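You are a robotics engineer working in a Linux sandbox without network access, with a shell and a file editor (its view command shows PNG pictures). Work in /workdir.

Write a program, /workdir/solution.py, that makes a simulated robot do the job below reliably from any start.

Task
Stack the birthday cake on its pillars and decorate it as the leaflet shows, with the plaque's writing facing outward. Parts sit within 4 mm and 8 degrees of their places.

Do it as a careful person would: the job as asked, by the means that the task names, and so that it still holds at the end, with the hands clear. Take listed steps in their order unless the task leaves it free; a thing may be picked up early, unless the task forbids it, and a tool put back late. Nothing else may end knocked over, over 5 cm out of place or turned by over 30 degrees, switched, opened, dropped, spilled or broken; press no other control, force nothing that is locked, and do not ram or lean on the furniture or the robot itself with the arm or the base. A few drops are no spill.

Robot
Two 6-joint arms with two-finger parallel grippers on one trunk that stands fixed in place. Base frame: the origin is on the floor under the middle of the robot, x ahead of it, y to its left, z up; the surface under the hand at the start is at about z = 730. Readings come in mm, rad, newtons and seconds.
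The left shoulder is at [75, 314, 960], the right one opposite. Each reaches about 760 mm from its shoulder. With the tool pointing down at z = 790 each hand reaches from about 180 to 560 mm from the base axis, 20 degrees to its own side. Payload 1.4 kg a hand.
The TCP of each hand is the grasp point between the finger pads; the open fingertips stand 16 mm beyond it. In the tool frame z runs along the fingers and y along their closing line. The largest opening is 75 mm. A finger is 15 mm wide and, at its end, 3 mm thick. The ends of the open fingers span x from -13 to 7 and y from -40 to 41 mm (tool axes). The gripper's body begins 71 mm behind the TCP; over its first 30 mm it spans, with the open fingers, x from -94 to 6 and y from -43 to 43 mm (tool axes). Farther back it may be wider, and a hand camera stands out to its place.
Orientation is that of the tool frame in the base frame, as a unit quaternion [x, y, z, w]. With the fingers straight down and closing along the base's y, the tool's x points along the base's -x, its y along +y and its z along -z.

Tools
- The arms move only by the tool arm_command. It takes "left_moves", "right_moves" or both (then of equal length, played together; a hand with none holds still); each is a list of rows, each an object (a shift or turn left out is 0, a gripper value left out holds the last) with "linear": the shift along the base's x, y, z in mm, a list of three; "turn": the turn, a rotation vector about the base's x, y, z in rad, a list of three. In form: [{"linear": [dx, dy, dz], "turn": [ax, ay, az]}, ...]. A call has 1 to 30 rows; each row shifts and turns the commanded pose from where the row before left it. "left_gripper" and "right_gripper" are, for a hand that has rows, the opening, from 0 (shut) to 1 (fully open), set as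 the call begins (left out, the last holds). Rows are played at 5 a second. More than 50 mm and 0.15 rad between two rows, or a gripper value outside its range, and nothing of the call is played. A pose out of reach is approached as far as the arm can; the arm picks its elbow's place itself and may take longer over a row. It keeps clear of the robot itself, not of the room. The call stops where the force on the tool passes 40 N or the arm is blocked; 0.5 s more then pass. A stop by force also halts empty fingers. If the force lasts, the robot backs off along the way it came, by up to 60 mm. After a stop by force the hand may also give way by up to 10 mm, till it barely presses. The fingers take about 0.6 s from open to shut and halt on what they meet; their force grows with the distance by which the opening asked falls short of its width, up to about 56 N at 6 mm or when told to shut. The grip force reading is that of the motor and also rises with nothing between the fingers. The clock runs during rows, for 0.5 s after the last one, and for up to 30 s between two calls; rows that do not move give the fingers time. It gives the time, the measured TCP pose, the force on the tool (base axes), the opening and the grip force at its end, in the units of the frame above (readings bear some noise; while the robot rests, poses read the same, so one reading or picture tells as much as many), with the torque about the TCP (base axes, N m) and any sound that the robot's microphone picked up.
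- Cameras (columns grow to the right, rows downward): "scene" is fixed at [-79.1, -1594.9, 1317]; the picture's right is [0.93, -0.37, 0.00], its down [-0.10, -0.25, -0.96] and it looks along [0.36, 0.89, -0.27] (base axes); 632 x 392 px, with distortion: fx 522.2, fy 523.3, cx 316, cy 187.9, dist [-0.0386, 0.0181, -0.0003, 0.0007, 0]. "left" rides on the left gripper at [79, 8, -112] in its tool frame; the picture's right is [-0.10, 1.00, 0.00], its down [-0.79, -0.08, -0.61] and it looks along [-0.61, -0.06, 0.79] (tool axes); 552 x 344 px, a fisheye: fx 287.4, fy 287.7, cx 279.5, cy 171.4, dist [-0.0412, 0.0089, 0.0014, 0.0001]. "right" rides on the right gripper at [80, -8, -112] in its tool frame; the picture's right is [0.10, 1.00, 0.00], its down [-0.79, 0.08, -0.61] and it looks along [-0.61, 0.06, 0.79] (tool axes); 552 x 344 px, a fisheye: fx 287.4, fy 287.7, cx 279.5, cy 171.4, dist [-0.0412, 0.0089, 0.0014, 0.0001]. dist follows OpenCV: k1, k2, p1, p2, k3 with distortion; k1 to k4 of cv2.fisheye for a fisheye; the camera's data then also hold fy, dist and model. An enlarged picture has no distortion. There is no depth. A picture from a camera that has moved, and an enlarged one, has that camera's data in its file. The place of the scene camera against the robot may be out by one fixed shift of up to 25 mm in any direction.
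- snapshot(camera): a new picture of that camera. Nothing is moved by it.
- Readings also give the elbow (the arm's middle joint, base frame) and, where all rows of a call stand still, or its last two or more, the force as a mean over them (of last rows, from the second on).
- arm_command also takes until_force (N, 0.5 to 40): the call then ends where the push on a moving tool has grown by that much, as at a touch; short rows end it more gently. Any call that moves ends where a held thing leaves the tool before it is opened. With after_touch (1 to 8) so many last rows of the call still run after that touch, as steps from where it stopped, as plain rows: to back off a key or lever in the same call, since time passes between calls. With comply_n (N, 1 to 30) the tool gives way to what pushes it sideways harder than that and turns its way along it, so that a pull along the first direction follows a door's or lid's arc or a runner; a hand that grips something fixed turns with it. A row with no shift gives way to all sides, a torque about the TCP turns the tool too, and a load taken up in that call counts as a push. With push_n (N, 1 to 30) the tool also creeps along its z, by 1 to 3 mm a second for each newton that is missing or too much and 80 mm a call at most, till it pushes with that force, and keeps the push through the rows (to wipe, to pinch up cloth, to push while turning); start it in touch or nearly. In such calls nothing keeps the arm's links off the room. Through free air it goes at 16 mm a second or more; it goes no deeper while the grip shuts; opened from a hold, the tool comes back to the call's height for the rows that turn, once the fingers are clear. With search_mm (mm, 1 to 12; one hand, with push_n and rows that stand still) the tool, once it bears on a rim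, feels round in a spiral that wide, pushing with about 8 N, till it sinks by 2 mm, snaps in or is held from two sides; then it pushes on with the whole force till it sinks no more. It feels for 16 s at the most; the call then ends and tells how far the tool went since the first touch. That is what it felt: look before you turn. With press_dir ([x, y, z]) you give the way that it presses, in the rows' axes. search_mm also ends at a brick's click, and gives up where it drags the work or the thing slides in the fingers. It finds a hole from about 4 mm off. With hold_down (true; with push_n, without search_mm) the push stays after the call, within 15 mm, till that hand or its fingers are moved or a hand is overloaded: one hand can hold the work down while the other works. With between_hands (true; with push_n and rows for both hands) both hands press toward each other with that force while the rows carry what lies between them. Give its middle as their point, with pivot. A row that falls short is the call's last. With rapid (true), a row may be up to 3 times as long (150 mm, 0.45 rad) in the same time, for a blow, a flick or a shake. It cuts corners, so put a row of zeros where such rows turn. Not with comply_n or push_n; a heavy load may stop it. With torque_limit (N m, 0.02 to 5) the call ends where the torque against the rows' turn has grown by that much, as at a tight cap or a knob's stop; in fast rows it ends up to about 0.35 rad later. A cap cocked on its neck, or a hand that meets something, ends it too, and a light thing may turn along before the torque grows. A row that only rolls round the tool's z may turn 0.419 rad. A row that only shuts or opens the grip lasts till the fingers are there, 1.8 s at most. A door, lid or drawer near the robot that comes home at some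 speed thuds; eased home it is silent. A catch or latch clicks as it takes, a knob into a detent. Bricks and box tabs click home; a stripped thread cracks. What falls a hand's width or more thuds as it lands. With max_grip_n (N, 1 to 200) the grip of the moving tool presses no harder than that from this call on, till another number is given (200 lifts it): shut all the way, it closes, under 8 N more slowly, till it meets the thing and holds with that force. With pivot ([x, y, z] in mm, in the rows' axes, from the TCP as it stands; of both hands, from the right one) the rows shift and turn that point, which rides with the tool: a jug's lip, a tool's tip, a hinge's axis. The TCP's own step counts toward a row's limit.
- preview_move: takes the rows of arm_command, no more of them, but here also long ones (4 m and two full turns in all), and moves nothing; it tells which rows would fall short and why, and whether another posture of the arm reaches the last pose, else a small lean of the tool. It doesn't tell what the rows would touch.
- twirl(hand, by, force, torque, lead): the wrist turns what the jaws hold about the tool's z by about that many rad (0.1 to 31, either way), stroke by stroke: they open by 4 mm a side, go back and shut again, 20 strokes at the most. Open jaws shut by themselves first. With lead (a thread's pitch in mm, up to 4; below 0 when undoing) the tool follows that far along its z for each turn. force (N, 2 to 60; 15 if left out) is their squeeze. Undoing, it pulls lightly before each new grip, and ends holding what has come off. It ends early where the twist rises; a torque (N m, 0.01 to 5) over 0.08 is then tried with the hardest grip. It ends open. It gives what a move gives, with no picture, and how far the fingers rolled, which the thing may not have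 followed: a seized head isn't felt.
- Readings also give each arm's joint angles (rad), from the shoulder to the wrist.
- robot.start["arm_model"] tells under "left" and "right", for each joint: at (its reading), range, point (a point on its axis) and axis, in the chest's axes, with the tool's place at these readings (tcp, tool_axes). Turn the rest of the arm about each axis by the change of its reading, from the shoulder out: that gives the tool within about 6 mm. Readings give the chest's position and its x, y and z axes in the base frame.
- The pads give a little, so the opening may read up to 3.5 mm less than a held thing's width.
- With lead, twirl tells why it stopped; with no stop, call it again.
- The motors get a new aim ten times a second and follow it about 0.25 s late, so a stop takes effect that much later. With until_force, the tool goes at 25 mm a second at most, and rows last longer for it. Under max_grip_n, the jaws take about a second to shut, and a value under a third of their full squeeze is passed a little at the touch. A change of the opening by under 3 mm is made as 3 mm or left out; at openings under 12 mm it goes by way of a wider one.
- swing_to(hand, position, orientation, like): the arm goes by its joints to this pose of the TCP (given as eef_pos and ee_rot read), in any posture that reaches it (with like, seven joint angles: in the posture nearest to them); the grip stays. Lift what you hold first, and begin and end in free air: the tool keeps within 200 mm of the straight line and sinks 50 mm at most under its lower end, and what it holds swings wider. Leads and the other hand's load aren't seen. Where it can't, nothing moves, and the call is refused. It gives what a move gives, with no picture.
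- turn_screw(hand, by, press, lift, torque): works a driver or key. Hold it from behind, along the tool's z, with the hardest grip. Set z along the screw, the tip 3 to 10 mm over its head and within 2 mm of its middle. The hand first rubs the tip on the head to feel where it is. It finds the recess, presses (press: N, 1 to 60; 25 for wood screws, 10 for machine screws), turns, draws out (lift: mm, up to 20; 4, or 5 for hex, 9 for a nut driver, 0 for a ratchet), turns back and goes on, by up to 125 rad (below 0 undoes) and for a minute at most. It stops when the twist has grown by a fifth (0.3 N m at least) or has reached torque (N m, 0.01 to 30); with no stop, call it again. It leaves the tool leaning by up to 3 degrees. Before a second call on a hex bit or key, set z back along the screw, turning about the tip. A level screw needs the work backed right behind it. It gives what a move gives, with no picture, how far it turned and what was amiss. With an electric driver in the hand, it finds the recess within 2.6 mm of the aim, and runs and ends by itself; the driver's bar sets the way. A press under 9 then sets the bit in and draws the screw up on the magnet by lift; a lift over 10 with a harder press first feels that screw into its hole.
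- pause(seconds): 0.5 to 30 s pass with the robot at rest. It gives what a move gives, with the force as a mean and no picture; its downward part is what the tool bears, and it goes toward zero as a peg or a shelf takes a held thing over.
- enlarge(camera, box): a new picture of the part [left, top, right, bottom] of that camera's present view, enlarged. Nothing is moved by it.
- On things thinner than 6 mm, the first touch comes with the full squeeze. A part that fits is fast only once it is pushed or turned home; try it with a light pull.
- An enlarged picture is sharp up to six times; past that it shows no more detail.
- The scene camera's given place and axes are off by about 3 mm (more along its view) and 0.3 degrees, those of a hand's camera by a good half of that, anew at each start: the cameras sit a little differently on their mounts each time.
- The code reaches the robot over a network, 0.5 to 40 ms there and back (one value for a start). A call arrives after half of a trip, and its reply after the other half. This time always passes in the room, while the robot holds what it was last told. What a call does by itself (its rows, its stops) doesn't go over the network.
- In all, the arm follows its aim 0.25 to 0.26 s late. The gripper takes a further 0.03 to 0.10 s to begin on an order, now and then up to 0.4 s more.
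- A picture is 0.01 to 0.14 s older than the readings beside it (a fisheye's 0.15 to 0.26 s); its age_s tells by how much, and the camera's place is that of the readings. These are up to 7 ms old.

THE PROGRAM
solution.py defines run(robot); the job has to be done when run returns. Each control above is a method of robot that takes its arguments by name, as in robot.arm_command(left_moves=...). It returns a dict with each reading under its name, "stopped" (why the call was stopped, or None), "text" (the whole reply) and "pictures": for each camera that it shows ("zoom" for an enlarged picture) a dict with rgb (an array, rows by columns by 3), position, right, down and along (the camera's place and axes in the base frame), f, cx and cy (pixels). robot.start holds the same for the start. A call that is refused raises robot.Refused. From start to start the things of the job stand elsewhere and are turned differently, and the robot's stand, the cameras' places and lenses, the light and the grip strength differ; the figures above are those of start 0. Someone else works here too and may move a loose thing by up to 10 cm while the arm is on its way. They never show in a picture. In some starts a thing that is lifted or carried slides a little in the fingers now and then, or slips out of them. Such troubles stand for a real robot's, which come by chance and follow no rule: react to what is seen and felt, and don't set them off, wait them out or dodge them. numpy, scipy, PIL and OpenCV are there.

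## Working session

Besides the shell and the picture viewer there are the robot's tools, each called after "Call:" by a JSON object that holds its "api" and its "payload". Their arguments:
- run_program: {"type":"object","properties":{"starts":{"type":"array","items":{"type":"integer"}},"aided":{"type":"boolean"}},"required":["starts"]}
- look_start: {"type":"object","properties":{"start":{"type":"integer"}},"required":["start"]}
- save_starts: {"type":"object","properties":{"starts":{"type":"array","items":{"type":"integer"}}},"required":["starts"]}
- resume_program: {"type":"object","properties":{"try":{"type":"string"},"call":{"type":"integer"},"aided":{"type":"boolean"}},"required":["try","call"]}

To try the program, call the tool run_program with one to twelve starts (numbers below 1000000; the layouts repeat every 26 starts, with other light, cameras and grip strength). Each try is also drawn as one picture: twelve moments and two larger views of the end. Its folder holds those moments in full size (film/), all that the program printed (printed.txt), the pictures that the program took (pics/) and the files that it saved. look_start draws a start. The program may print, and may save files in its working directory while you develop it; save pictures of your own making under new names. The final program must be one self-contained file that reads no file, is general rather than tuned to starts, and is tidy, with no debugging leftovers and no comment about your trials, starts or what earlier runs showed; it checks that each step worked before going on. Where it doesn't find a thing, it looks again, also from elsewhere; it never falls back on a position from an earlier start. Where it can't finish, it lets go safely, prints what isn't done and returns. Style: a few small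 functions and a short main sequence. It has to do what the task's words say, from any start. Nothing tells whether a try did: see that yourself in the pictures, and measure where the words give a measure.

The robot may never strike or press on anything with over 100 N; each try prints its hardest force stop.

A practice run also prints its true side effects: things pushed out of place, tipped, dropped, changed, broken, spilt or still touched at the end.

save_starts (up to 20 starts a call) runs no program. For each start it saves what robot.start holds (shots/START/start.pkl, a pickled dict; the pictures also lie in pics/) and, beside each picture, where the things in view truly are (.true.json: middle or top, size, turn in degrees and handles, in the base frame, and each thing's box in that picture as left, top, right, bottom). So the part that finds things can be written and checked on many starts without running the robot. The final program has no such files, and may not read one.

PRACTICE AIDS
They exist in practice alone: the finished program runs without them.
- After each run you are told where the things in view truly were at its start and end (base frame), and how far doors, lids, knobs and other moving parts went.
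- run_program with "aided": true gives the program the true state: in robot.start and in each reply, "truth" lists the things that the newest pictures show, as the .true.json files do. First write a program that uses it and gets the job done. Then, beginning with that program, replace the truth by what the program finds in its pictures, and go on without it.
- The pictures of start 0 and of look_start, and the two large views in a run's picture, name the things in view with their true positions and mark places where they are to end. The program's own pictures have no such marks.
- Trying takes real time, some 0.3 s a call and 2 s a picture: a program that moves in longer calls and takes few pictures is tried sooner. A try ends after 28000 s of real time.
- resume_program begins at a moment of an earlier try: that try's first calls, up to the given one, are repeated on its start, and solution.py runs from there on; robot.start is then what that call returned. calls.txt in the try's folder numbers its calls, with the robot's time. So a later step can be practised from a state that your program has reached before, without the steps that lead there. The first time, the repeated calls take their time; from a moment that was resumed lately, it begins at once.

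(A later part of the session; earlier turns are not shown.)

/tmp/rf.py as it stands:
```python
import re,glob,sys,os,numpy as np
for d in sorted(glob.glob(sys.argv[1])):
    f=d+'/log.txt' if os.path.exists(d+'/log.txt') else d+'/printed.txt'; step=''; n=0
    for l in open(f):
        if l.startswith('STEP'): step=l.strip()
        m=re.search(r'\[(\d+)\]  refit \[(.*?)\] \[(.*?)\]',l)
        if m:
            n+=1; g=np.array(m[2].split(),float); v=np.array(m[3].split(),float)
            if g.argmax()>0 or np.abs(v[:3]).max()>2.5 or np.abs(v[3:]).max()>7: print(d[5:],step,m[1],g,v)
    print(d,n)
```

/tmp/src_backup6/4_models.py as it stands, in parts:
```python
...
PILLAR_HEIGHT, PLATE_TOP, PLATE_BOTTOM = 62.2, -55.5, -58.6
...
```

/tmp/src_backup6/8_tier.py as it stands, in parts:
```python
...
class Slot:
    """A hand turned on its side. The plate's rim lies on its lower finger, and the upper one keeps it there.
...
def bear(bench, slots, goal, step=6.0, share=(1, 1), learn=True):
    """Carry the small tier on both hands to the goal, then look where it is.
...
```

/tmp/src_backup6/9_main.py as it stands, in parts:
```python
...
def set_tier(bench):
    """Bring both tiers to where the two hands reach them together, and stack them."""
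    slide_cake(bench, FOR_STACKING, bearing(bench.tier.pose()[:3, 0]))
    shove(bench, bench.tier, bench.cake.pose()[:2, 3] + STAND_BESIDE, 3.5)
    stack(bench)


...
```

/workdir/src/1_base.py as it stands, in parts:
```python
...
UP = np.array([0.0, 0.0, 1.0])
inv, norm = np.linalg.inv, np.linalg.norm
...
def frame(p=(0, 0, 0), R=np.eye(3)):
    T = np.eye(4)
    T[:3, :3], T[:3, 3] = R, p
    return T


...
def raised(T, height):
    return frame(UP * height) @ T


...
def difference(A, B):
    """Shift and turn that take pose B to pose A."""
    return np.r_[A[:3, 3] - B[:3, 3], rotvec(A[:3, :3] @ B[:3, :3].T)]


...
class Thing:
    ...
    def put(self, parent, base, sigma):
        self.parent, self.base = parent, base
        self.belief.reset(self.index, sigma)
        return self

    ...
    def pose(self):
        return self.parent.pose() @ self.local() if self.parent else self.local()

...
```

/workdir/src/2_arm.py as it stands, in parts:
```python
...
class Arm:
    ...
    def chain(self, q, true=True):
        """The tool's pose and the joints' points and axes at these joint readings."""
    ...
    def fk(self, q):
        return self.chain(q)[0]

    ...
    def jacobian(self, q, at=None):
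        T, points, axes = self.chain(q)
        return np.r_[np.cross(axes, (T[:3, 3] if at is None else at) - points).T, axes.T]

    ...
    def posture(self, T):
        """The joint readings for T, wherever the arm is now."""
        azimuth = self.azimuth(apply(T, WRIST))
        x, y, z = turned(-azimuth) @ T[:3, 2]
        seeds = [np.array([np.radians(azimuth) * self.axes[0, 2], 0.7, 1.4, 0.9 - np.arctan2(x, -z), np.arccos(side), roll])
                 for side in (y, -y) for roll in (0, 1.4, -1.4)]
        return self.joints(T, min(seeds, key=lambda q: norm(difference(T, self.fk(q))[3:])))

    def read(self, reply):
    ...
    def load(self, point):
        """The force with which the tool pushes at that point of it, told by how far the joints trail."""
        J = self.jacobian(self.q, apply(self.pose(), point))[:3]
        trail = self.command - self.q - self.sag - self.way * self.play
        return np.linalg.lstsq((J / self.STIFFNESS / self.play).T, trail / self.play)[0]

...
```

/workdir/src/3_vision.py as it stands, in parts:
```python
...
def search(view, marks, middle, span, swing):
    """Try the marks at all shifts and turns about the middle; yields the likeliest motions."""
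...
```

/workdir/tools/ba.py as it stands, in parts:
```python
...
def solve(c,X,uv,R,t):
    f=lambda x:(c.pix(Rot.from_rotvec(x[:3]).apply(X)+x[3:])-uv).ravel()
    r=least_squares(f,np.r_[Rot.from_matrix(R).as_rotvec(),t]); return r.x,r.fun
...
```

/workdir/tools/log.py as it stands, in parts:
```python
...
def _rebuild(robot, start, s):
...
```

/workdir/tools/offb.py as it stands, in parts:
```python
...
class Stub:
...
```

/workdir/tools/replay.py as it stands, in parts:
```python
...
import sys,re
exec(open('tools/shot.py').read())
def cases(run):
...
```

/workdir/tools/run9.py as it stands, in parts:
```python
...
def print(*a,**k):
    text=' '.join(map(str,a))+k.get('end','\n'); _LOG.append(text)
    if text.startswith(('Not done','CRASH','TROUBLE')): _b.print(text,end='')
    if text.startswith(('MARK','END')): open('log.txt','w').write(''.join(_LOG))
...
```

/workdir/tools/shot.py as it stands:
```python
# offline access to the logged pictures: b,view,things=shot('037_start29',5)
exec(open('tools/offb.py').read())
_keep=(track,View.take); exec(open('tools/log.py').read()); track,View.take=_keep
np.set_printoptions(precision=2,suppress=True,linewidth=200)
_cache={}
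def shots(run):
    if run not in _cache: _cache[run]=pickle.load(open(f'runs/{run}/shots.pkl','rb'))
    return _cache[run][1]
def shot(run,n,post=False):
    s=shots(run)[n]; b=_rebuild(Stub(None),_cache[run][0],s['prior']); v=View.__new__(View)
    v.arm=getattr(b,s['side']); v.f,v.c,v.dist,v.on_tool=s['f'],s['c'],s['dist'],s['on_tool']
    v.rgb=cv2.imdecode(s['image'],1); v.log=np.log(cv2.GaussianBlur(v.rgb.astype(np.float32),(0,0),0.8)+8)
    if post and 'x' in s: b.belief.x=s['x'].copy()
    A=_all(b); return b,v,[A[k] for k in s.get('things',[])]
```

```bash
cd /workdir; for s in 79 82 88; do echo == $s; sed -n '/STEP the small tier/,/MARK the_small_tier/p' runs/046_start$s/log.txt | cut -c1-250 | head -42; done
```

```text
== 79
STEP the small tier
  choose pillar [11.9 25.  40.6 40.6]
[121][122] fit 0.86[123] fit 0.89  grasp err [-0.   0.3  0.6] width 22.4 cam [-1.  -0.4  1.8]
[124]   drag [-50. -35.   0.] [-53.1 -35.1  -0. ] [-5.5 -4.3 -0.9] [310. -64.  -2.] [316.  -60.9] -1
[125]  left 0.44 [ 0.1 -0.2  1.4] [4.  0.7 0. ]
[126][127][128]   shove (10, 24) [26.7 47.1  0. ] [ 2.3  4.2 -1.6] [ 463.6 -235.8] 0
[129]   shove (10, 24) [30.6 53.3  0. ] [ 1.7  2.9 -1.4] [ 492.7 -181.3] -1
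[130]   shove (10, 24) [29.9 48.9  0. ] [ 2.2  3.  -2.2] [ 520.6 -131.2] -1
[131][132]   slot right 22 [ -2.4  -0.2 -10.9] 0.95 -> [ 2.3 -1.1 -0.7]
[133]   slot right 10 [-1.  -1.  -1.2] 0.93 -> [-0.2 -0.5 -0.2]
[134]   slot right 2 [0.1 1.7 0.9] 0.95 -> [ 0.1  0.2 -0.8]
[135][136]   slot left 22 [4.  0.5 6. ] 0.97 -> [ 2.4 -1.4  5.2]
[137]   slot left 10 [ 2.2 -1.4  8.8] 0.97 -> [ 1.3 -1.7  4.2]
[138]   slot left 2 [-3.7  1.2  0.2] 0.97 -> [ 5.6 -1.   9.5]
TROUBLE Trouble('the left arm cannot reach')
[139][140]   slot right 22 [-2.6 -1.9 -4.2] 0.88 -> [ 1.5 -1.4  2. ]
[141]   slot right 10 [ 1.3 -1.6  1.1] 0.93 -> [ 1.7 -0.7  0.9]
[142]   slot right 2 [ 0.4 -0.  -0.4] 0.95 -> [-0.2  0.2 -0.1]
[143]  bear [[-0.8, 6.8, 6.7], [5.1, -6.7, 18.4]] gap 203.1 load [[-0.2, 0.2, 2.7], [-2.1, 1.0, 0.7]]
[144][145]   tip right 72.7 2.2   tip left 120.0 -0.5[35. 11.] [ 529.9 -139.9  889.8] [ 5.6 -1.3 -2.5] [np.False_, np.False_]
TROUBLE Hopeless('the small tier is no longer on the hands')
Not done: the small tier: the small tier is no longer on the hands
MARK the_small_tier 1201.2
== 82
STEP the small tier
  choose pillar [11.8 25.  38.  38. ]
[124][125] fit 0.89[126] fit 0.92  grasp err [-0.3 -0.2  0.7] width 23.1 cam [ 0.9  0.3 -0.8]
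[127]   drag [-35. -10.   0.] [-29.1 -11.5  -0. ] [-7.9 -2.2  0.6] [318. -61.  -4.] [322.4 -59.7] -3
[128]  left 0.81 [-0.   0.   0.7] [ 0.3 -0.3 -0.1]
[129][130][131]   shove (10, -12) [-4.5 60.9 -0. ] [-0.8  3.6  0.2] [ 541.4 -242.2] 0
[132]   shove (10, -12) [-8.9 57.6  0. ] [-0.6  3.8 -0.5] [ 532.9 -182.8] 1
[133]   shove (10, -12) [-5.4 54.5  0. ] [-0.3  3.4 -0.8] [ 527.7 -127.3] 1
TROUBLE Trouble('the right arm cannot reach')
TROUBLE Trouble('the right arm cannot reach')
TROUBLE Trouble('the right arm cannot reach')
TROUBLE Trouble('the right arm cannot reach')
TROUBLE Trouble('the right arm cannot reach')
TROUBLE Trouble('the right arm cannot reach')
TROUBLE Trouble('the right arm cannot reach')
Not done: the small tier: the right arm cannot reach
MARK the_small_tier 1184.9
== 88
STEP the small tier
  choose pillar [11.9 25.  50.6 50.6]
[117][118] fit 0.92[119] fit 0.9  grasp err [-0.6 -0.8  0.6] width 23.2 cam [ 0.7  0.2 -0.4]
[120]   drag [-50. -40.   0.] [-53.5 -36.   -0. ] [-5.1 -5.3  0.2] [312. -57.  -1.] [316.9 -53.3] -2
[121]  left 0.76 [ 0.2 -0.7  3.2] [1.3 0.1 0. ]
[122][123][124]   shove (45, 12) [-21.3  43.6   0. ] [-1.3  5.  -5.1] [ 575.9 -251.1] -9
[125]   shove (45, 12) [-18.5  40.2   0. ] [-1.5  5.4 -6.2] [ 562.4 -216.7] -13
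[126]   shove (45, 12) [-19.4  44.1   0. ] [-0.6  4.6 -6.8] [ 546.6 -179.8] -14
[127]   shove (45, 12) [-17.3  39.7   0. ] [-1.5  5.5 -5.3] [ 533.6 -145.2] -16
[128]   shove (45, 12) [-6.7  9.3  0. ] [-2.   4.8 -4.6] [ 529.5 -138.5] -18
[129]   shove (45, 12) [-3.5  5.6  0. ] [-1.6  4.3 -4.7] [ 528.1 -135.7] -18
[130][131]   slot right 22 [ -3.3  -1.1 -10.5] 0.92 -> [-1.6 -0.7 -4.3]
[132]   slot right 10 [-1.5  2.  -2.3] 0.92 -> [0.9 0.2 0.8]
[133]   slot right 2 [-0.9 -0.6 -3.4] 0.94 -> [ 0.8 -0.4 -0.3]
[134][135]   slot left 22 [-0.4  3.4  2.7] 0.98 -> [0.9 0.2 1.3]
[136]   slot left 10 [-0.3  1.6  0.7] 1.0 -> [ 0.1 -0.4  0.6]
[137]   slot left 2 [-1.8  0.9 -0.4] 1.0 -> [-0.7  0.8 -1.4]
  bear [[-2.7, 3.2, -0.2], [0.0, -4.1, 3.1]] gap 164.2 load [[-0.3, 1.2, 1.4], [0.2, -0.8, 1.0]]
[138][139]   tip right 75.7 -3.9   tip left 78.5 -2.3[ 95. 100.] [ 531.4 -144.6  842.8] [ -0.3   0.5 -19.8] [np.True_, np.True_]
   tip right 75.7 -3.9   tip left 78.5 -2.3  bear [[-0.7, 0.5, -3.3], [-1.0, 0.1, -2.9]] gap 166.4 load [[-0.6, 2.0, 2.7], [0.6, -2.2, 3.0]]
[140][141]   tip right 75.4 -3.7   tip left 79.8 -1.1[ 94. 100.] [ 530.1 -144.7  849. ] [ -0.3  -1.3 -19.4] [np.True_, np.True_]
   tip right 75.4 -3.7   tip left 79.8 -1.1  bear [[-2.3, 0.9, -2.8], [-2.3, 0.8, -2.8]] gap 167.5 load [[-0.3, 1.9, 2.9], [0.9, -2.5, 2.9]]
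[142][143]   tip right 76.1 -4.1   tip left 80.2 -1.6[90. 97.] [ 531.  -143.3  864.6] [ -1.    1.5 -19.5] [np.True_, np.True_]
  bear [[-1.6, 0.4, -3.4], [3.9, -1.5, 6.9]] gap 166.0 load [[-1.1, 1.9, 3.3], [1.1, -2.9, 3.3]]
[144][145]   tip right 77.1 -3.6   tip left 78.8 -6.1[79. 61.] [ 531.7 -144.9  980.9] [  1.7   0.9 -21.2] [np.True_, np.True_]
  bear [[0.3, 0.9, -1.0], [2.4, -2.6, 9.7]] gap 164.5 load [[-1.6, 1.9, 2.8], [1.3, -2.9, 2.2]]
[146][147]   tip right 73.7 -5.0   tip left 80.0 -1.4[89. 97.] [ 427.2 -101.5  981.9] [  1.    1.7 -11.6] [np.True_, np.True_]
  bear [[-0.6, 2.2, 4.1], [-0.9, -0.8, 6.0]] gap 163.7 load [[-1.9, 1.3, 2.5], [1.7, -2.6, 2.7]]
[148][149]   tip right 74.0 -4.7   tip left 80.4 -1.6[83. 89.] [317.8 -47.2 982.5] [-0.6  0.2 -1.6] [np.True_, np.True_]
  bear [[-0.8, 1.5, 2.6], [-0.7, 1.4, -4.5]] gap 166.4 load [[-1.4, 1.4, 2.3], [1.4, -2.4, 2.9]]
[150][151]   tip right 73.4 -4.1   tip left 80.3 -1.5[84. 90.] [315.4 -45.5 962.6] [-2.5 -1.4 -2.2] [np.True_, np.True_]
   studs [[-0.3, 0.6, 22.7], [-0.5, 0.2, 18.9], [-0.2, 0.3, 22.7]]
TROUBLE Trouble('the left arm cannot reach')
[152][153]TROUBLE Trouble('the right arm cannot reach')
[154][155]TROUBLE Trouble('the right arm cannot reach')
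[156][157]TROUBLE Trouble('the right arm cannot reach')
[158][159]TROUBLE Trouble('the right arm cannot reach')
[160][161]TROUBLE Trouble('the right arm cannot reach')
[162][163]TROUBLE Trouble('the right arm cannot reach')
Not done: the small tier: the right arm cannot reach
MARK the_small_tier 1289.3
```

```bash
cd /workdir && cat > /tmp/a.py <<'EOF'
exec(open('tools/shot.py').read())
np.set_printoptions(precision=2)
def free(arm,T):
    r=arm.range; arm.range=r+[-1,1]; q=arm.posture(T); arm.range=r; return q
for run,n in (('046_start79',138),('046_start82',133),('046_start88',151),('046_start84',None),('046_start85',None),('046_start87',None)):
    if n is None:
        import re; n=int(re.search(r'\[(\d+)\]   slot left 2 ',open(f'runs/{run}/log.txt').read())[1])
    b,v,_=shot(run,n,True); print(run,'L',np.degrees(b.belief.x[b.left.offset]).round(1),b.belief.x[b.left.shift].round(0),'R',np.degrees(b.belief.x[b.right.offset]).round(1),b.belief.x[b.right.shift].round(0),b.stand.pose()[:2,3],b.cake.pose()[:2,3])
    slots=[Slot(b.right, -76, 90, -22, 2.5), Slot(b.left, 104, -90, -15, 3.3)]
    t=b.tier
    for name,T,outs in (('stand',b.stand.pose()@frame(-PLATE_BOTTOM*UP),(45,0)),('high',b.stand.pose()@frame(UP*200),(0,)),('over',b.cake.pose()@frame(UP*160),(0,)),('on',b.cake.pose()@frame(UP*121),(0,40))):
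        t.put(None,T,[0]*6)
        for out in outs: print('  ',name,out,*[free(s.arm,s.pose(t,out)) for s in slots])
print(b.left.range.T,b.right.range.T)
EOF
OMP_NUM_THREADS=1 python3 /tmp/a.py; ls /tmp/s2.py && cat /tmp/s2.py
```

```text
046_start79 L [-0.2  1.3 -0.8 -5.5 -1.5 -2.4] [-25.   5.   8.] R [ 0.4 -0.5  0.7  5.2  1.5  0.2] [21.  1. -4.] [ 523.37 -133.52] [316.52 -61.  ]
   stand 45 [-0.23  1.22  0.96  0.92  0.45 -0.29] [0.32 1.27 0.95 0.56 0.59 0.69]
   stand 0 [-0.15  1.09  1.24  0.61  0.45 -0.11] [0.39 1.4  0.69 0.6  0.62 0.81]
   high 0 [-0.15  0.87  1.07  1.01  0.45 -0.11] [0.39 1.24 0.46 1.   0.62 0.81]
   over 0 [0.01 0.03 2.34 0.29 0.49 0.22] [0.41 0.28 2.16 0.22 0.64 0.85]
   on 0 [0.01 0.14 2.42 0.1  0.49 0.22] [0.41 0.39 2.21 0.06 0.64 0.85]
   on 40 [-0.13  0.22  2.29  0.4   0.46 -0.06] [0.31 0.33 2.27 0.19 0.59 0.69]
046_start82 L [ 0.3  0.9 -0.4 -1.6  0.2 -1.1] [-9.  1.  4.] R [ 0.3 -0.3  0.5 -3.   1.9  3. ] [-14.  -0.   2.] [ 527.66 -127.27] [322.7  -60.29]
   stand 45 None [0.3  1.2  1.09 0.45 0.55 0.65]
   stand 0 [-0.12  1.26  0.92  0.86  0.45 -0.1 ] [0.37 1.3  0.9  0.45 0.58 0.77]
   high 0 [-0.12  1.1   0.67  1.27  0.45 -0.1 ] [0.37 1.09 0.74 0.81 0.58 0.77]
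   over 0 [0.02 0.19 2.19 0.41 0.48 0.17] [0.41 0.24 2.2  0.16 0.6  0.82]
   on 0 [0.02 0.29 2.26 0.24 0.48 0.17] [ 0.41  0.35  2.25 -0.    0.6   0.82]
   on 40 [-0.1   0.36  2.14  0.51  0.45 -0.07] [0.3  0.29 2.31 0.13 0.55 0.66]
046_start88 L [ 0.7  0.6 -0.3  2.2  3.1  0.4] [1. 1. 1.] R [-0.2 -0.4  0.7  0.1 -0.1  0.4] [-3.  2.  1.] [ 531.76 -145.79] [317.43 -49.17]
   stand 45 None [0.33 1.18 1.12 0.32 0.51 0.68]
   stand 0 [-0.15  1.27  0.9   0.91  0.49 -0.15] [0.4  1.29 0.91 0.33 0.55 0.79]
   high 0 [-0.15  1.11  0.64  1.33  0.49 -0.15] [0.4  1.08 0.75 0.7  0.55 0.79]
   over 0 [0.06 0.12 2.27 0.31 0.54 0.28] [0.39 0.18 2.26 0.11 0.54 0.77]
   on 0 [0.06 0.23 2.34 0.14 0.54 0.28] [ 0.39  0.29  2.32 -0.06  0.54  0.77]
   on 40 [-0.07  0.29  2.22  0.41  0.5   0.03] [0.27 0.24 2.37 0.1  0.49 0.59]
046_start84 L [ 0.2  0.8 -0.3 -1.2  0.3  0.1] [-7.  3.  4.] R [ 0.2 -0.3  0.7  4.2 -0.1  1. ] [17. -2. -2.] [ 525.46 -140.61] [317.89 -62.88]
   stand 45 [-0.23  1.27  0.88  0.99  0.48 -0.31] [0.34 1.2  1.11 0.38 0.56 0.67]
   stand 0 [-0.15  1.12  1.18  0.67  0.48 -0.14] [0.4  1.3  0.9  0.4  0.59 0.78]
   high 0 [-0.15  0.91  1.    1.07  0.48 -0.14] [0.4  1.09 0.75 0.76 0.59 0.78]
   over 0 [0.02 0.05 2.33 0.3  0.52 0.21] [0.43 0.23 2.22 0.11 0.61 0.83]
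   on 0 [0.02 0.16 2.4  0.11 0.52 0.21] [ 0.43  0.34  2.28 -0.05  0.61  0.83]
   on 40 [-0.11  0.24  2.27  0.4   0.49 -0.07] [0.33 0.28 2.33 0.08 0.56 0.66]
046_start85 L [ 0.7  0.4  0.7  1.6  0.6 -3. ] [9. 4. 3.] R [ 0.5 -0.4  0.7  3.9  1.3  1.6] [16.  0. -2.] [ 518.23 -128.77] [312.65 -54.14]
   stand 45 [-0.22  1.21  0.99  0.9   0.46 -0.29] [0.32 1.1  1.3  0.23 0.55 0.72]
   stand 0 [-0.14  1.08  1.26  0.6   0.46 -0.11] [0.39 1.19 1.14 0.21 0.59 0.83]
   high 0 [-0.14  0.86  1.09  0.99  0.46 -0.11] [0.39 0.94 1.03 0.57 0.59 0.83]
   over 0 [0.04 0.03 2.35 0.25 0.51 0.25] [0.43 0.16 2.3  0.03 0.61 0.89]
   on 0 [0.04 0.14 2.43 0.07 0.51 0.25] [ 0.43  0.28  2.36 -0.14  0.61  0.89]
   on 40 [-0.1   0.22  2.3   0.35  0.47 -0.03] [0.32 0.22 2.41 0.01 0.55 0.71]
046_start87 L [ 0.9  1.1  0.3  2.4  1.2 -3.3] [11.  2.  6.] R [ 0.2 -0.4  0.5  1.4  0.1  4.2] [ 4. -4. -2.] [ 527.69 -131.74] [319.5  -59.95]
   stand 45 [-0.2   1.32  0.77  1.04  0.48 -0.31] [0.31 1.13 1.24 0.25 0.54 0.72]
   stand 0 [-0.12  1.17  1.1   0.71  0.48 -0.13] [0.39 1.21 1.07 0.24 0.57 0.83]
   high 0 [-0.12  0.97  0.9   1.11  0.48 -0.13] [0.39 0.97 0.96 0.59 0.57 0.83]
   over 0 [0.04 0.1  2.28 0.31 0.53 0.19] [0.43 0.17 2.29 0.01 0.6  0.9 ]
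   on 0 [0.04 0.21 2.35 0.14 0.53 0.19] [ 0.43  0.29  2.34 -0.16  0.6   0.9 ]
   on 40 [-0.09  0.28  2.23  0.41  0.49 -0.07] [ 0.32  0.23  2.4  -0.02  0.54  0.73]
[[-2.58 -1.54  0.03 -1.54  0.03 -2.06]
 [ 3.02  2.06  3.05  1.54  3.11  2.06]] [[-2.58 -1.54  0.03 -1.54  0.03 -2.06]
 [ 3.02  2.06  3.05  1.54  3.11  2.06]]
/tmp/s2.py
import sys
exec(open('tools/offb.py').read())
from scipy.optimize import differential_evolution
b=layout(17); decorate(b); L,R=b.left,b.right
L.q=L.posture(frame([270,430,990],pointing(30,5))); R.q=R.posture(frame([270,-430,990],pointing(-30,5)))
b.block.put(None,frame([375,-415,779]),[0]*6); b.found.add(b.block)
def slot(B,phi,psi,roll,gap=11):
    Rm=pointing(B+180,90-phi,roll); side=-np.sign(Rm[2,1]); n=-side*Rm[:,1]
    Rm=rot(n*np.radians(psi))@Rm
    c=np.array([-3,side*gap/2,16.5-(11-6.5*abs(np.sin(np.radians(psi))))/np.cos(np.radians(psi))])
    return frame(polar(84,B,PLATE_BOTTOM)-Rm@c,Rm),c
def aik(a,T):
    """closed-form seed"""
    w=apply(T,[-44,0,-186.]); az=np.radians(a.azimuth(w)); z=rot(-UP*az)@T[:3,2]
    j5=np.pi/2+np.arcsin(z[1])*SG; tilt=np.arctan2(z[0],-z[2])
    best=None
    for j6 in (0,1.4,-1.4):
        q=np.array([az,0.8,1.4,1.0-tilt,j5,j6]); e=norm(difference(T,a.fk(q))[3:])
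        if best is None or e<best[0]: best=(e,q)
    return a.joints(T,best[1])
q=L.zero.copy(); q[4]+=0.3; SG=np.sign((rot(-UP*q[0])@L.fk(q)[:3,2])[1])
def lagof(a,q,c,F):
    J=a.jacobian(q,apply(a.fk(q),c)); dq=J[:3].T@F/a.STIFFNESS; dq=dq+np.sign(dq)*a.play*0.85
    return norm(a.jacobian(q)[:3]@dq),q+dq
def pts(a,gap=14):
    return np.concatenate([s.points+[0,y,0] for t,y in zip(a.body+[a.camera],(gap/2,-gap/2,0,0)) for s in t.solids])
P=pts(L)[::2]
def cyl(X,c,r,z0,z1): return np.maximum(norm(X[:,:2]-c[:2],axis=1)-r,np.maximum(z0-X[:,2],X[:,2]-z1))
def gap(a,q,C,tier):
    T,J,_=a.chain(q); X=apply(T,P); K=np.r_[np.linspace(J[4],J[3],3),np.linspace(J[3],J[2],6)[1:]]
    X=np.r_[X,K]; rad=np.r_[np.zeros(len(P)),np.full(len(K),45)]
    C=np.array(C); far=norm(X-T[:3,3],axis=1)>30
    d=[X[:,2]-730,np.maximum(X[:,0]-150,np.maximum(820-X[:,2],X[:,2]-900)),cyl(X,C,120,730,820),cyl(X,C,140,730,742),cyl(X,C,110,730,841),np.where(far,cyl(X,C,62,730,883),99),
       np.maximum(np.abs(X[:,:2]-C-[-92,0])-[3,26],(X[:,2]-854)[:,None]).max(1),
       cyl(X,np.array([375,-415]),75,730,779),np.maximum(np.abs(X[:,:2]-[518,247])-[76,130],(X[:,2]-762)[:,None]).max(1),
       np.maximum(np.abs(X[:,:2]-[543,247])-[33,112],(X[:,2]-822)[:,None]).max(1),np.where(far,cyl(X,tier,63,tier[2]-55,tier[2])+3,99)]
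    return (np.min(d,0)-rad).min()
def hand(a,C,Tt,B,phi,psi,roll,show=False):
    G,c=slot(B,phi,psi,roll); m=[]
    for p in (np.r_[Tt,844],np.r_[Tt,965],np.r_[C,970],np.r_[C,942]):
        q=aik(a,frame(p)@G)
        if q is None: return -5+len(m)*0.2
        l,qc=lagof(a,q,c,3*UP-polar(1+3*np.tan(np.radians(phi))*0.7,B)); g=gap(a,q,C,p)
        jm=min(np.minimum(qc-a.range[:,0],a.range[:,1]-qc).min(),np.minimum(q-a.range[:,0],a.range[:,1]-q).min())
        m.append(min((g-5)/10,(70-l)/15,(jm-0.1)/0.15,(min(q[2],qc[2])-0.5)/0.3,(2.7-q[2])/0.2))
        if show: print('   ',a.side,p,q,'gap %.0f lag %.0f jm %.2f'%(g,l,jm))
    return min(m)
def score(x,rl,rr,dmax,show=False):
    C,Tt=x[:2],x[2:4]
    pen=min((norm(C-Tt)-210)/5,(dmax-norm(C-[60,300]))/10+1.2,(norm(Tt-[375,-415])-150)/10,(norm(C-[375,-415])-225)/10)
    if pen<0: return 10-pen
    return -min(pen+1,hand(L,C,Tt,x[4],x[5],x[6],rl,show),hand(R,C,Tt,x[4]-180,x[7],x[8],rr,show))
if __name__=='__main__':
  name,rl,rr,dmax=sys.argv[1],*map(float,sys.argv[2:5])
  tb={'side':[(270,480),(-330,-170)],'front':[(270,330),(-200,0)],'back':[(480,600),(-220,0)]}[name]
  bd=[(300,400) if name=='back' else (380,540),(-90,-25)]+tb+[(70,150),(12,35),(-45,45),(12,35),(-45,45)]
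  r=differential_evolution(score,bd,args=(rl,rr,dmax),popsize=8,maxiter=70,seed=1,polish=False,tol=0)
  print(sys.argv[1:],'margin %.2f'%-r.fun,r.x.round(0)); score(r.x,rl,rr,dmax,True)
```

```bash
cd /workdir && cat > /tmp/a.py <<'EOF'
exec(open('tools/shot.py').read())
exec(open('src/9_main.py').read())
import traceback
def drive(plans,**o):
    for arm,c in plans.items(): arm.command=arm.q=np.array(c[-1])
def View(*a): raise KeyError('picture')
M=pickle.load(open('runs/046_start82/marks.pkl','rb'))['the_small_tier']; b=_rebuild(Stub(None),M['start'],M)
print(b.right.q,b.left.q,b.tier.pose()[:3,3])
try: set_tier(b)
except Exception: traceback.print_exc(limit=-3)
s=Slot(b.right, -76, 90, -22, 2.5); T=s.pose(b.tier,45); a=b.right
def trace(a,T,q):
    weight=np.array([1, 1, 1, 200, 200, 200])
    for k in range(26):
        miss = weight * difference(T, a.fk(q)); J = weight[:, None] * a.jacobian(q)
        if k%3==0: print(k,q,norm(miss).round(2),np.linalg.svd(J)[1][-2:])
        step = np.linalg.solve(J.T @ J + 10 * np.eye(6), J.T @ miss); q = q + step * min(1, 0.4 / np.abs(step).max()); q[2] = max(q[2], 0.45)
a.joints=lambda T,q: trace(a,T,q); a.posture(T)
S=shots('046_start88'); b=_rebuild(Stub(None),_cache['046_start88'][0],S[151]['prior']); b.belief.x=S[151]['x']; print(b.left.q,b.right.q)
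slots=[Slot(b.right, -76, 90, -22, 2.5), Slot(b.left, 104, -90, -15, 3.3)]
try: bear(b,slots,raised(b.cake.pose(),125),3)
except Exception: traceback.print_exc(limit=-3)
EOF
OMP_NUM_THREADS=1 python3 /tmp/a.py; tail -30 runs/046_start88/calls.txt | head -0; grep -n "" runs/046_start88/calls.txt | sed -n '575,610p'
```

```text
[-0.53  0.05  1.74  1.31  1.53 -0.06] [-0.53 -0.02  1.79  1.3   1.57  0.02] [ 527.66 -127.25  843.51]
0 [-0.23  0.7   1.4   0.98  0.48  0.  ] 168.47 [148.25  45.08]
3 [-0.2   1.46  0.5   1.23  0.45 -0.27] 3.18 [119.21  14.1 ]
6 [-0.2   1.51  0.45  1.28  0.45 -0.27] 17.65 [117.99  11.5 ]
9 [-0.2   1.51  0.45  1.28  0.45 -0.27] 17.73 [117.99  11.5 ]
12 [-0.2   1.51  0.45  1.28  0.45 -0.27] 17.73 [117.99  11.5 ]
15 [-0.2   1.51  0.45  1.28  0.45 -0.27] 17.73 [117.99  11.5 ]
18 [-0.2   1.51  0.45  1.28  0.45 -0.27] 17.73 [117.99  11.5 ]
21 [-0.2   1.51  0.45  1.28  0.45 -0.27] 17.73 [117.99  11.5 ]
24 [-0.2   1.51  0.45  1.28  0.45 -0.27] 17.73 [117.99  11.5 ]
[ 0.54 -0.03  2.7  -0.48  0.9   1.31] [ 0.12  0.52  1.77  0.93  0.47 -0.32]
575:575 1130.0 s enlarge
576:576 1130.5 s enlarge
577:577 1133.4 s arm_command
578:578 1133.4 s enlarge
579:579 1134.0 s enlarge
580:580 1137.5 s arm_command
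581:581 1137.5 s enlarge
582:582 1138.1 s enlarge
583:583 1144.3 s arm_command
584:584 1144.4 s enlarge
585:585 1144.9 s enlarge
586:586 1151.6 s arm_command
587:587 1151.6 s enlarge
588:588 1152.5 s enlarge
589:589 1159.7 s arm_command
590:590 1159.7 s enlarge
591:591 1161.0 s enlarge
592:592 1165.0 s arm_command
593:593 1165.0 s enlarge
594:594 1166.3 s enlarge
595:595 1169.6 s arm_command
596:596 1171.2 s arm_command
597:597 1173.3 s arm_command
598:598 1174.6 s arm_command
599:599 1177.8 s arm_command
600:600 1179.9 s arm_command
601:601 1182.0 s arm_command
602:602 1184.2 s arm_command
603:603 1190.1 s arm_command
604:604 1191.9 s arm_command
605:605 1203.9 s arm_command
606:606 1207.0 s arm_command
607:607 1207.0 s enlarge
608:608 1211.0 s arm_command
609:609 1211.0 s enlarge
610:610 1213.6 s arm_commandTraceback (most recent call last):
  File "<string>", line 1374, in enter
  File "<string>", line 977, in approach
  File "<string>", line 873, in travel
Trouble: the right arm cannot reach
Traceback (most recent call last):
  File "<string>", line 1411, in bear
  File "<string>", line 1390, in plan
  File "<string>", line 409, in strained
Trouble: the left arm cannot reach
```

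```bash
cd /workdir && cat > /tmp/a.py <<'EOF'
exec(open('tools/shot.py').read())
np.set_printoptions(precision=3)
S=shots('046_start79')
for n in range(135,141):
    a=S[n]['prior']['arms'][0]; print(n,S[n]['side'],a['q'],'lag',a['command']-a['q'],'way',a['way'],'sag',a['sag'],'play',a['play'])
b,v,_=shot('046_start79',138); a=b.left
print(a.points,a.axes,a.zero)
for q3 in (0,0.1,0.2,0.3,0.45,0.6,0.8,1.0):
    q=a.zero.copy(); q[2]=q3; T,P,A=a.chain(q,False); print(q3,norm(P[3]-P[1]))
EOF
OMP_NUM_THREADS=1 python3 /tmp/a.py; sed -n '/STEP yellow rose/,/MARK yellow_rose_4/p' runs/046_start84/log.txt | grep -B3 TROUBLE | cut -c1-200;  sed -n '/STEP yellow rose/,/MARK yellow_rose_4/p' runs/046_start82/log.txt | grep -B3 TROUBLE | cut -c1-200; grep -c MISSED runs/046*/log.txt; python3 /tmp/rf.py 'runs/046*'
```

```text
135 left [0.317 1.273 0.939 0.592 0.602 0.668] lag [-0.    -0.004  0.038 -0.06  -0.019  0.018] way [-0.  1. -1. -1. -0. -0.] sag [ 0.003 -0.017  0.016 -0.012 -0.003  0.003] play [0.012 0.025 0.019 0.018 0.014 0.012]
136 left [0.349 1.323 0.827 0.592 0.601 0.737] lag [ 0.012  0.001  0.041 -0.06  -0.021  0.023] way [ 1.  1. -1. -1. -1.  1.] sag [ 0.002 -0.018  0.019 -0.015 -0.004  0.005] play [0.012 0.024 0.018 0.02  0.014 0.013]
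137 left [0.371 1.36  0.747 0.607 0.6   0.768] lag [ 0.013 -0.046  0.077 -0.066  0.016  0.027] way [ 1. -1.  1. -1.  1.  1.] sag [ 0.002 -0.023  0.021 -0.02  -0.003  0.009] play [0.012 0.022 0.019 0.02  0.015 0.013]
138 left [0.382 1.401 0.693 0.63  0.608 0.791] lag [ 0.014 -0.058  0.074 -0.079  0.021  0.026] way [ 1. -1.  1. -1.  1.  1.] sag [ 0.002 -0.024  0.024 -0.024 -0.002  0.011] play [0.012 0.024 0.021 0.02  0.017 0.012]
139 right [0.383 1.499 0.288 0.855 0.609 0.737] lag [-0.001  0.015  0.026  0.002 -0.    -0.003] way [0. 0. 0. 0. 0. 0.] sag [ 0.002 -0.029  0.024 -0.029 -0.004  0.013] play [0.012 0.024 0.021 0.02  0.018 0.011]
140 right [0.383 1.499 0.288 0.855 0.609 0.737] lag [-0.001  0.015  0.026  0.002 -0.    -0.003] way [0. 0. 0. 0. 0. 0.] sag [ 0.002 -0.029  0.024 -0.029 -0.004  0.013] play [0.012 0.024 0.021 0.02  0.018 0.011]
[[  59.9  299.9  919.1]
 [  75.   313.1  960. ]
 [  92.9  328.8 1222.9]
 [ 282.7  494.9 1220.8]
 [ 312.4  520.9 1146.8]
 [ 282.6  495.  1111.5]] [[ 0.     0.    -1.   ]
 [-0.659  0.752  0.   ]
 [-0.659  0.752  0.   ]
 [-0.659  0.752  0.   ]
 [ 0.752  0.659 -0.   ]
 [ 0.002 -0.002  1.   ]] [-0.719  0.091  1.729  1.323  1.574 -0.708]
0 512.4983178275805
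0.1 514.942063060125
0.2 516.0993952286641
0.3 515.9674170744274
0.45 513.3535982423027
0.6 507.8550500447994
0.8 496.09213585295487
1.0 479.3754540628314
[83][83][83][83][83][83][83]  refit [111.  99.  99.  99.  72.  60.] [-0.4  0.6 -0.2 -0.5  0.1  0.2]
[84] fits 0.99 1.0   hover [ 0.1 -0.7] 15.1 -> [ 0.3 -0.9] 7.5
[85] fits 0.96 1.0   hover [ 0.5 -0.8] 6.6 -> [ 0.5 -0.8] 6.6
   in [ 1.  -2.   4.5][ -0.4   1.6 -16.7][86] fits 0 1.0TROUBLE Trouble('the yellow rose or its hole is not where it should be')
--
[87][87][87][87][87][87][87]  refit [110.  98.  98.  98.  79.  62.] [-0.1 -0.1  0.4  0.3 -0.7 -0.1]
[88] fits 0.98 1.0   hover [-0.5  0.9] 10.4 -> [-0.5 -0. ] 6.9
[89] fits 1.0 1.0   hover [0.1 1. ] 6.3 -> [-0.3  0.5] 6.8
   in [-0.5 -0.3  0.9][ -1.1   0.3 -12.7][90] fits 0 1.0TROUBLE Trouble('the yellow rose or its hole is not where it should be')
--
[91][91][91][91][91][91][91]  refit [110.  98.  98.  98.  95.  68.] [-0.4  0.1  0.1 -0.  -0.5  0.1]
[92] fits 0.97 1.0   hover [ 0.7 -0.3] 13.3 -> [ 0.6 -0.5] 9.7
[93] fits 0.97 1.0   hover [ 0.4 -1.1] 10.0 -> [-0.1 -0.4] 10.0
   in [ 0.3 -0.1 -0.4][ -0.2   1.1 -18.8][94] fits 0 0.98TROUBLE Trouble('the yellow rose or its hole is not where it should be')
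--
[95][95][95][95][95][95][95]  refit [110.  98.  98.  97.  81.  55.] [-0.6 -0.1  0.2  0.4 -1.3  0. ]
[96] fits 1.0 1.0   hover [-0.3  1.2] 9.6 -> [-0.7 -0.9] 6.1
[97] fits 0.96 1.0   hover [0.7 0.6] 6.1 -> [ 0.  -0.1] 6.9
   in [-0.2  0.1 -0.7][ -0.8  -0.1 -17.6][98] fits 0 1.0TROUBLE Trouble('the yellow rose or its hole is not where it should be')
[75][76] fit 0.85[77] fit 0.88  grasp err [0.9 0.2 0.9] width 23.4 cam [ 0.8  0.3 -0.7]
[78]   drag [-35.  35.   0.] [-34.6  31.7   0. ] [-5.2  5.1 -0.5] [339. -50.  -3.] [344.7 -50.9] -1
[79]  left 0.75 [ 0.1 -0.   0.3] [ 0.  -0.4  0. ]
TROUBLE Unreachable('there is no way to bring the yellow rose to its place')
--
[84] fits 1.0 1.0   hover [ 0.3 -0. ] 11.7 -> [ 0.4 -0.2] 6.3
[85] fits 0.98 1.0   hover [-0.2 -0.8] 6.8 -> [ 0.8 -0.7] 8.9
[86] fits 0.98 1.0   hover [ 0.7 -0.7] 8.3 -> [ 0.7 -0.7] 8.3
   in [-1.7  1.  -3.6][  0.    1.5 -19.5][87] fits 0 1.0TROUBLE Trouble('the yellow rose or its hole is not where it should be')
  choose yellow rose [  1.1  25.  -45.9 -45.9]
[88][88][88][88][88][88][88]  refit [108.  96.  98.  96.  87.  96.] [-0.4  0.   0.5 -0.3 -1.7  0.2]
[89] fits 0.95 1.0   hover [-0.  -1.1] 9.7 -> [-0.3  0.1] 8.7
   in [-1.2  0.  -3.5][ -0.3   0.3 -16.9][90] fits 0 1.0TROUBLE Trouble('the yellow rose or its hole is not where it should be')
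runs/046_start79/log.txt:1
runs/046_start82/log.txt:0
runs/046_start84/log.txt:0
runs/046_start85/log.txt:5
runs/046_start87/log.txt:5
runs/046_start88/log.txt:0
046_start79 STEP pillar 3 37 [85. 74. 35. 46. 49. 42.] [-3.4  0.9  1.9 -0.6 -4.3  0.7]
runs/046_start79 12
runs/046_start82 14
runs/046_start84 23
046_start85 STEP pillar 1 8 [82. 75. 76. 79. 32. 47.] [-4.6  0.5  1.3 -0.1 -4.3  0.3]
046_start85 STEP pillar 2 26 [81. 70. 65. 51. 45. 40.] [-4.1  0.3  1.6  0.2 -4.7  0.4]
046_start85 STEP pillar 3 46 [78. 69. 37. 57. 44. 47.] [-3.2 -0.3  1.8  0.4 -4.  -0. ]
runs/046_start85 19
046_start87 STEP pillar 2 24 [82. 79. 52. 52. 42. 35.] [-3.7  0.8  1.6 -0.6 -4.1  0.4]
046_start87 STEP pillar 3 44 [86. 74. 78. 59. 40. 50.] [-3.2  0.3  1.6 -0.  -3.9  0.4]
046_start87 STEP the crown 174 [83. 77. 80. 89. 41. 79.] [-3.9  0.2  0.7 -0.5 -7.9  0.2]
runs/046_start87 19
runs/046_start88 12
```

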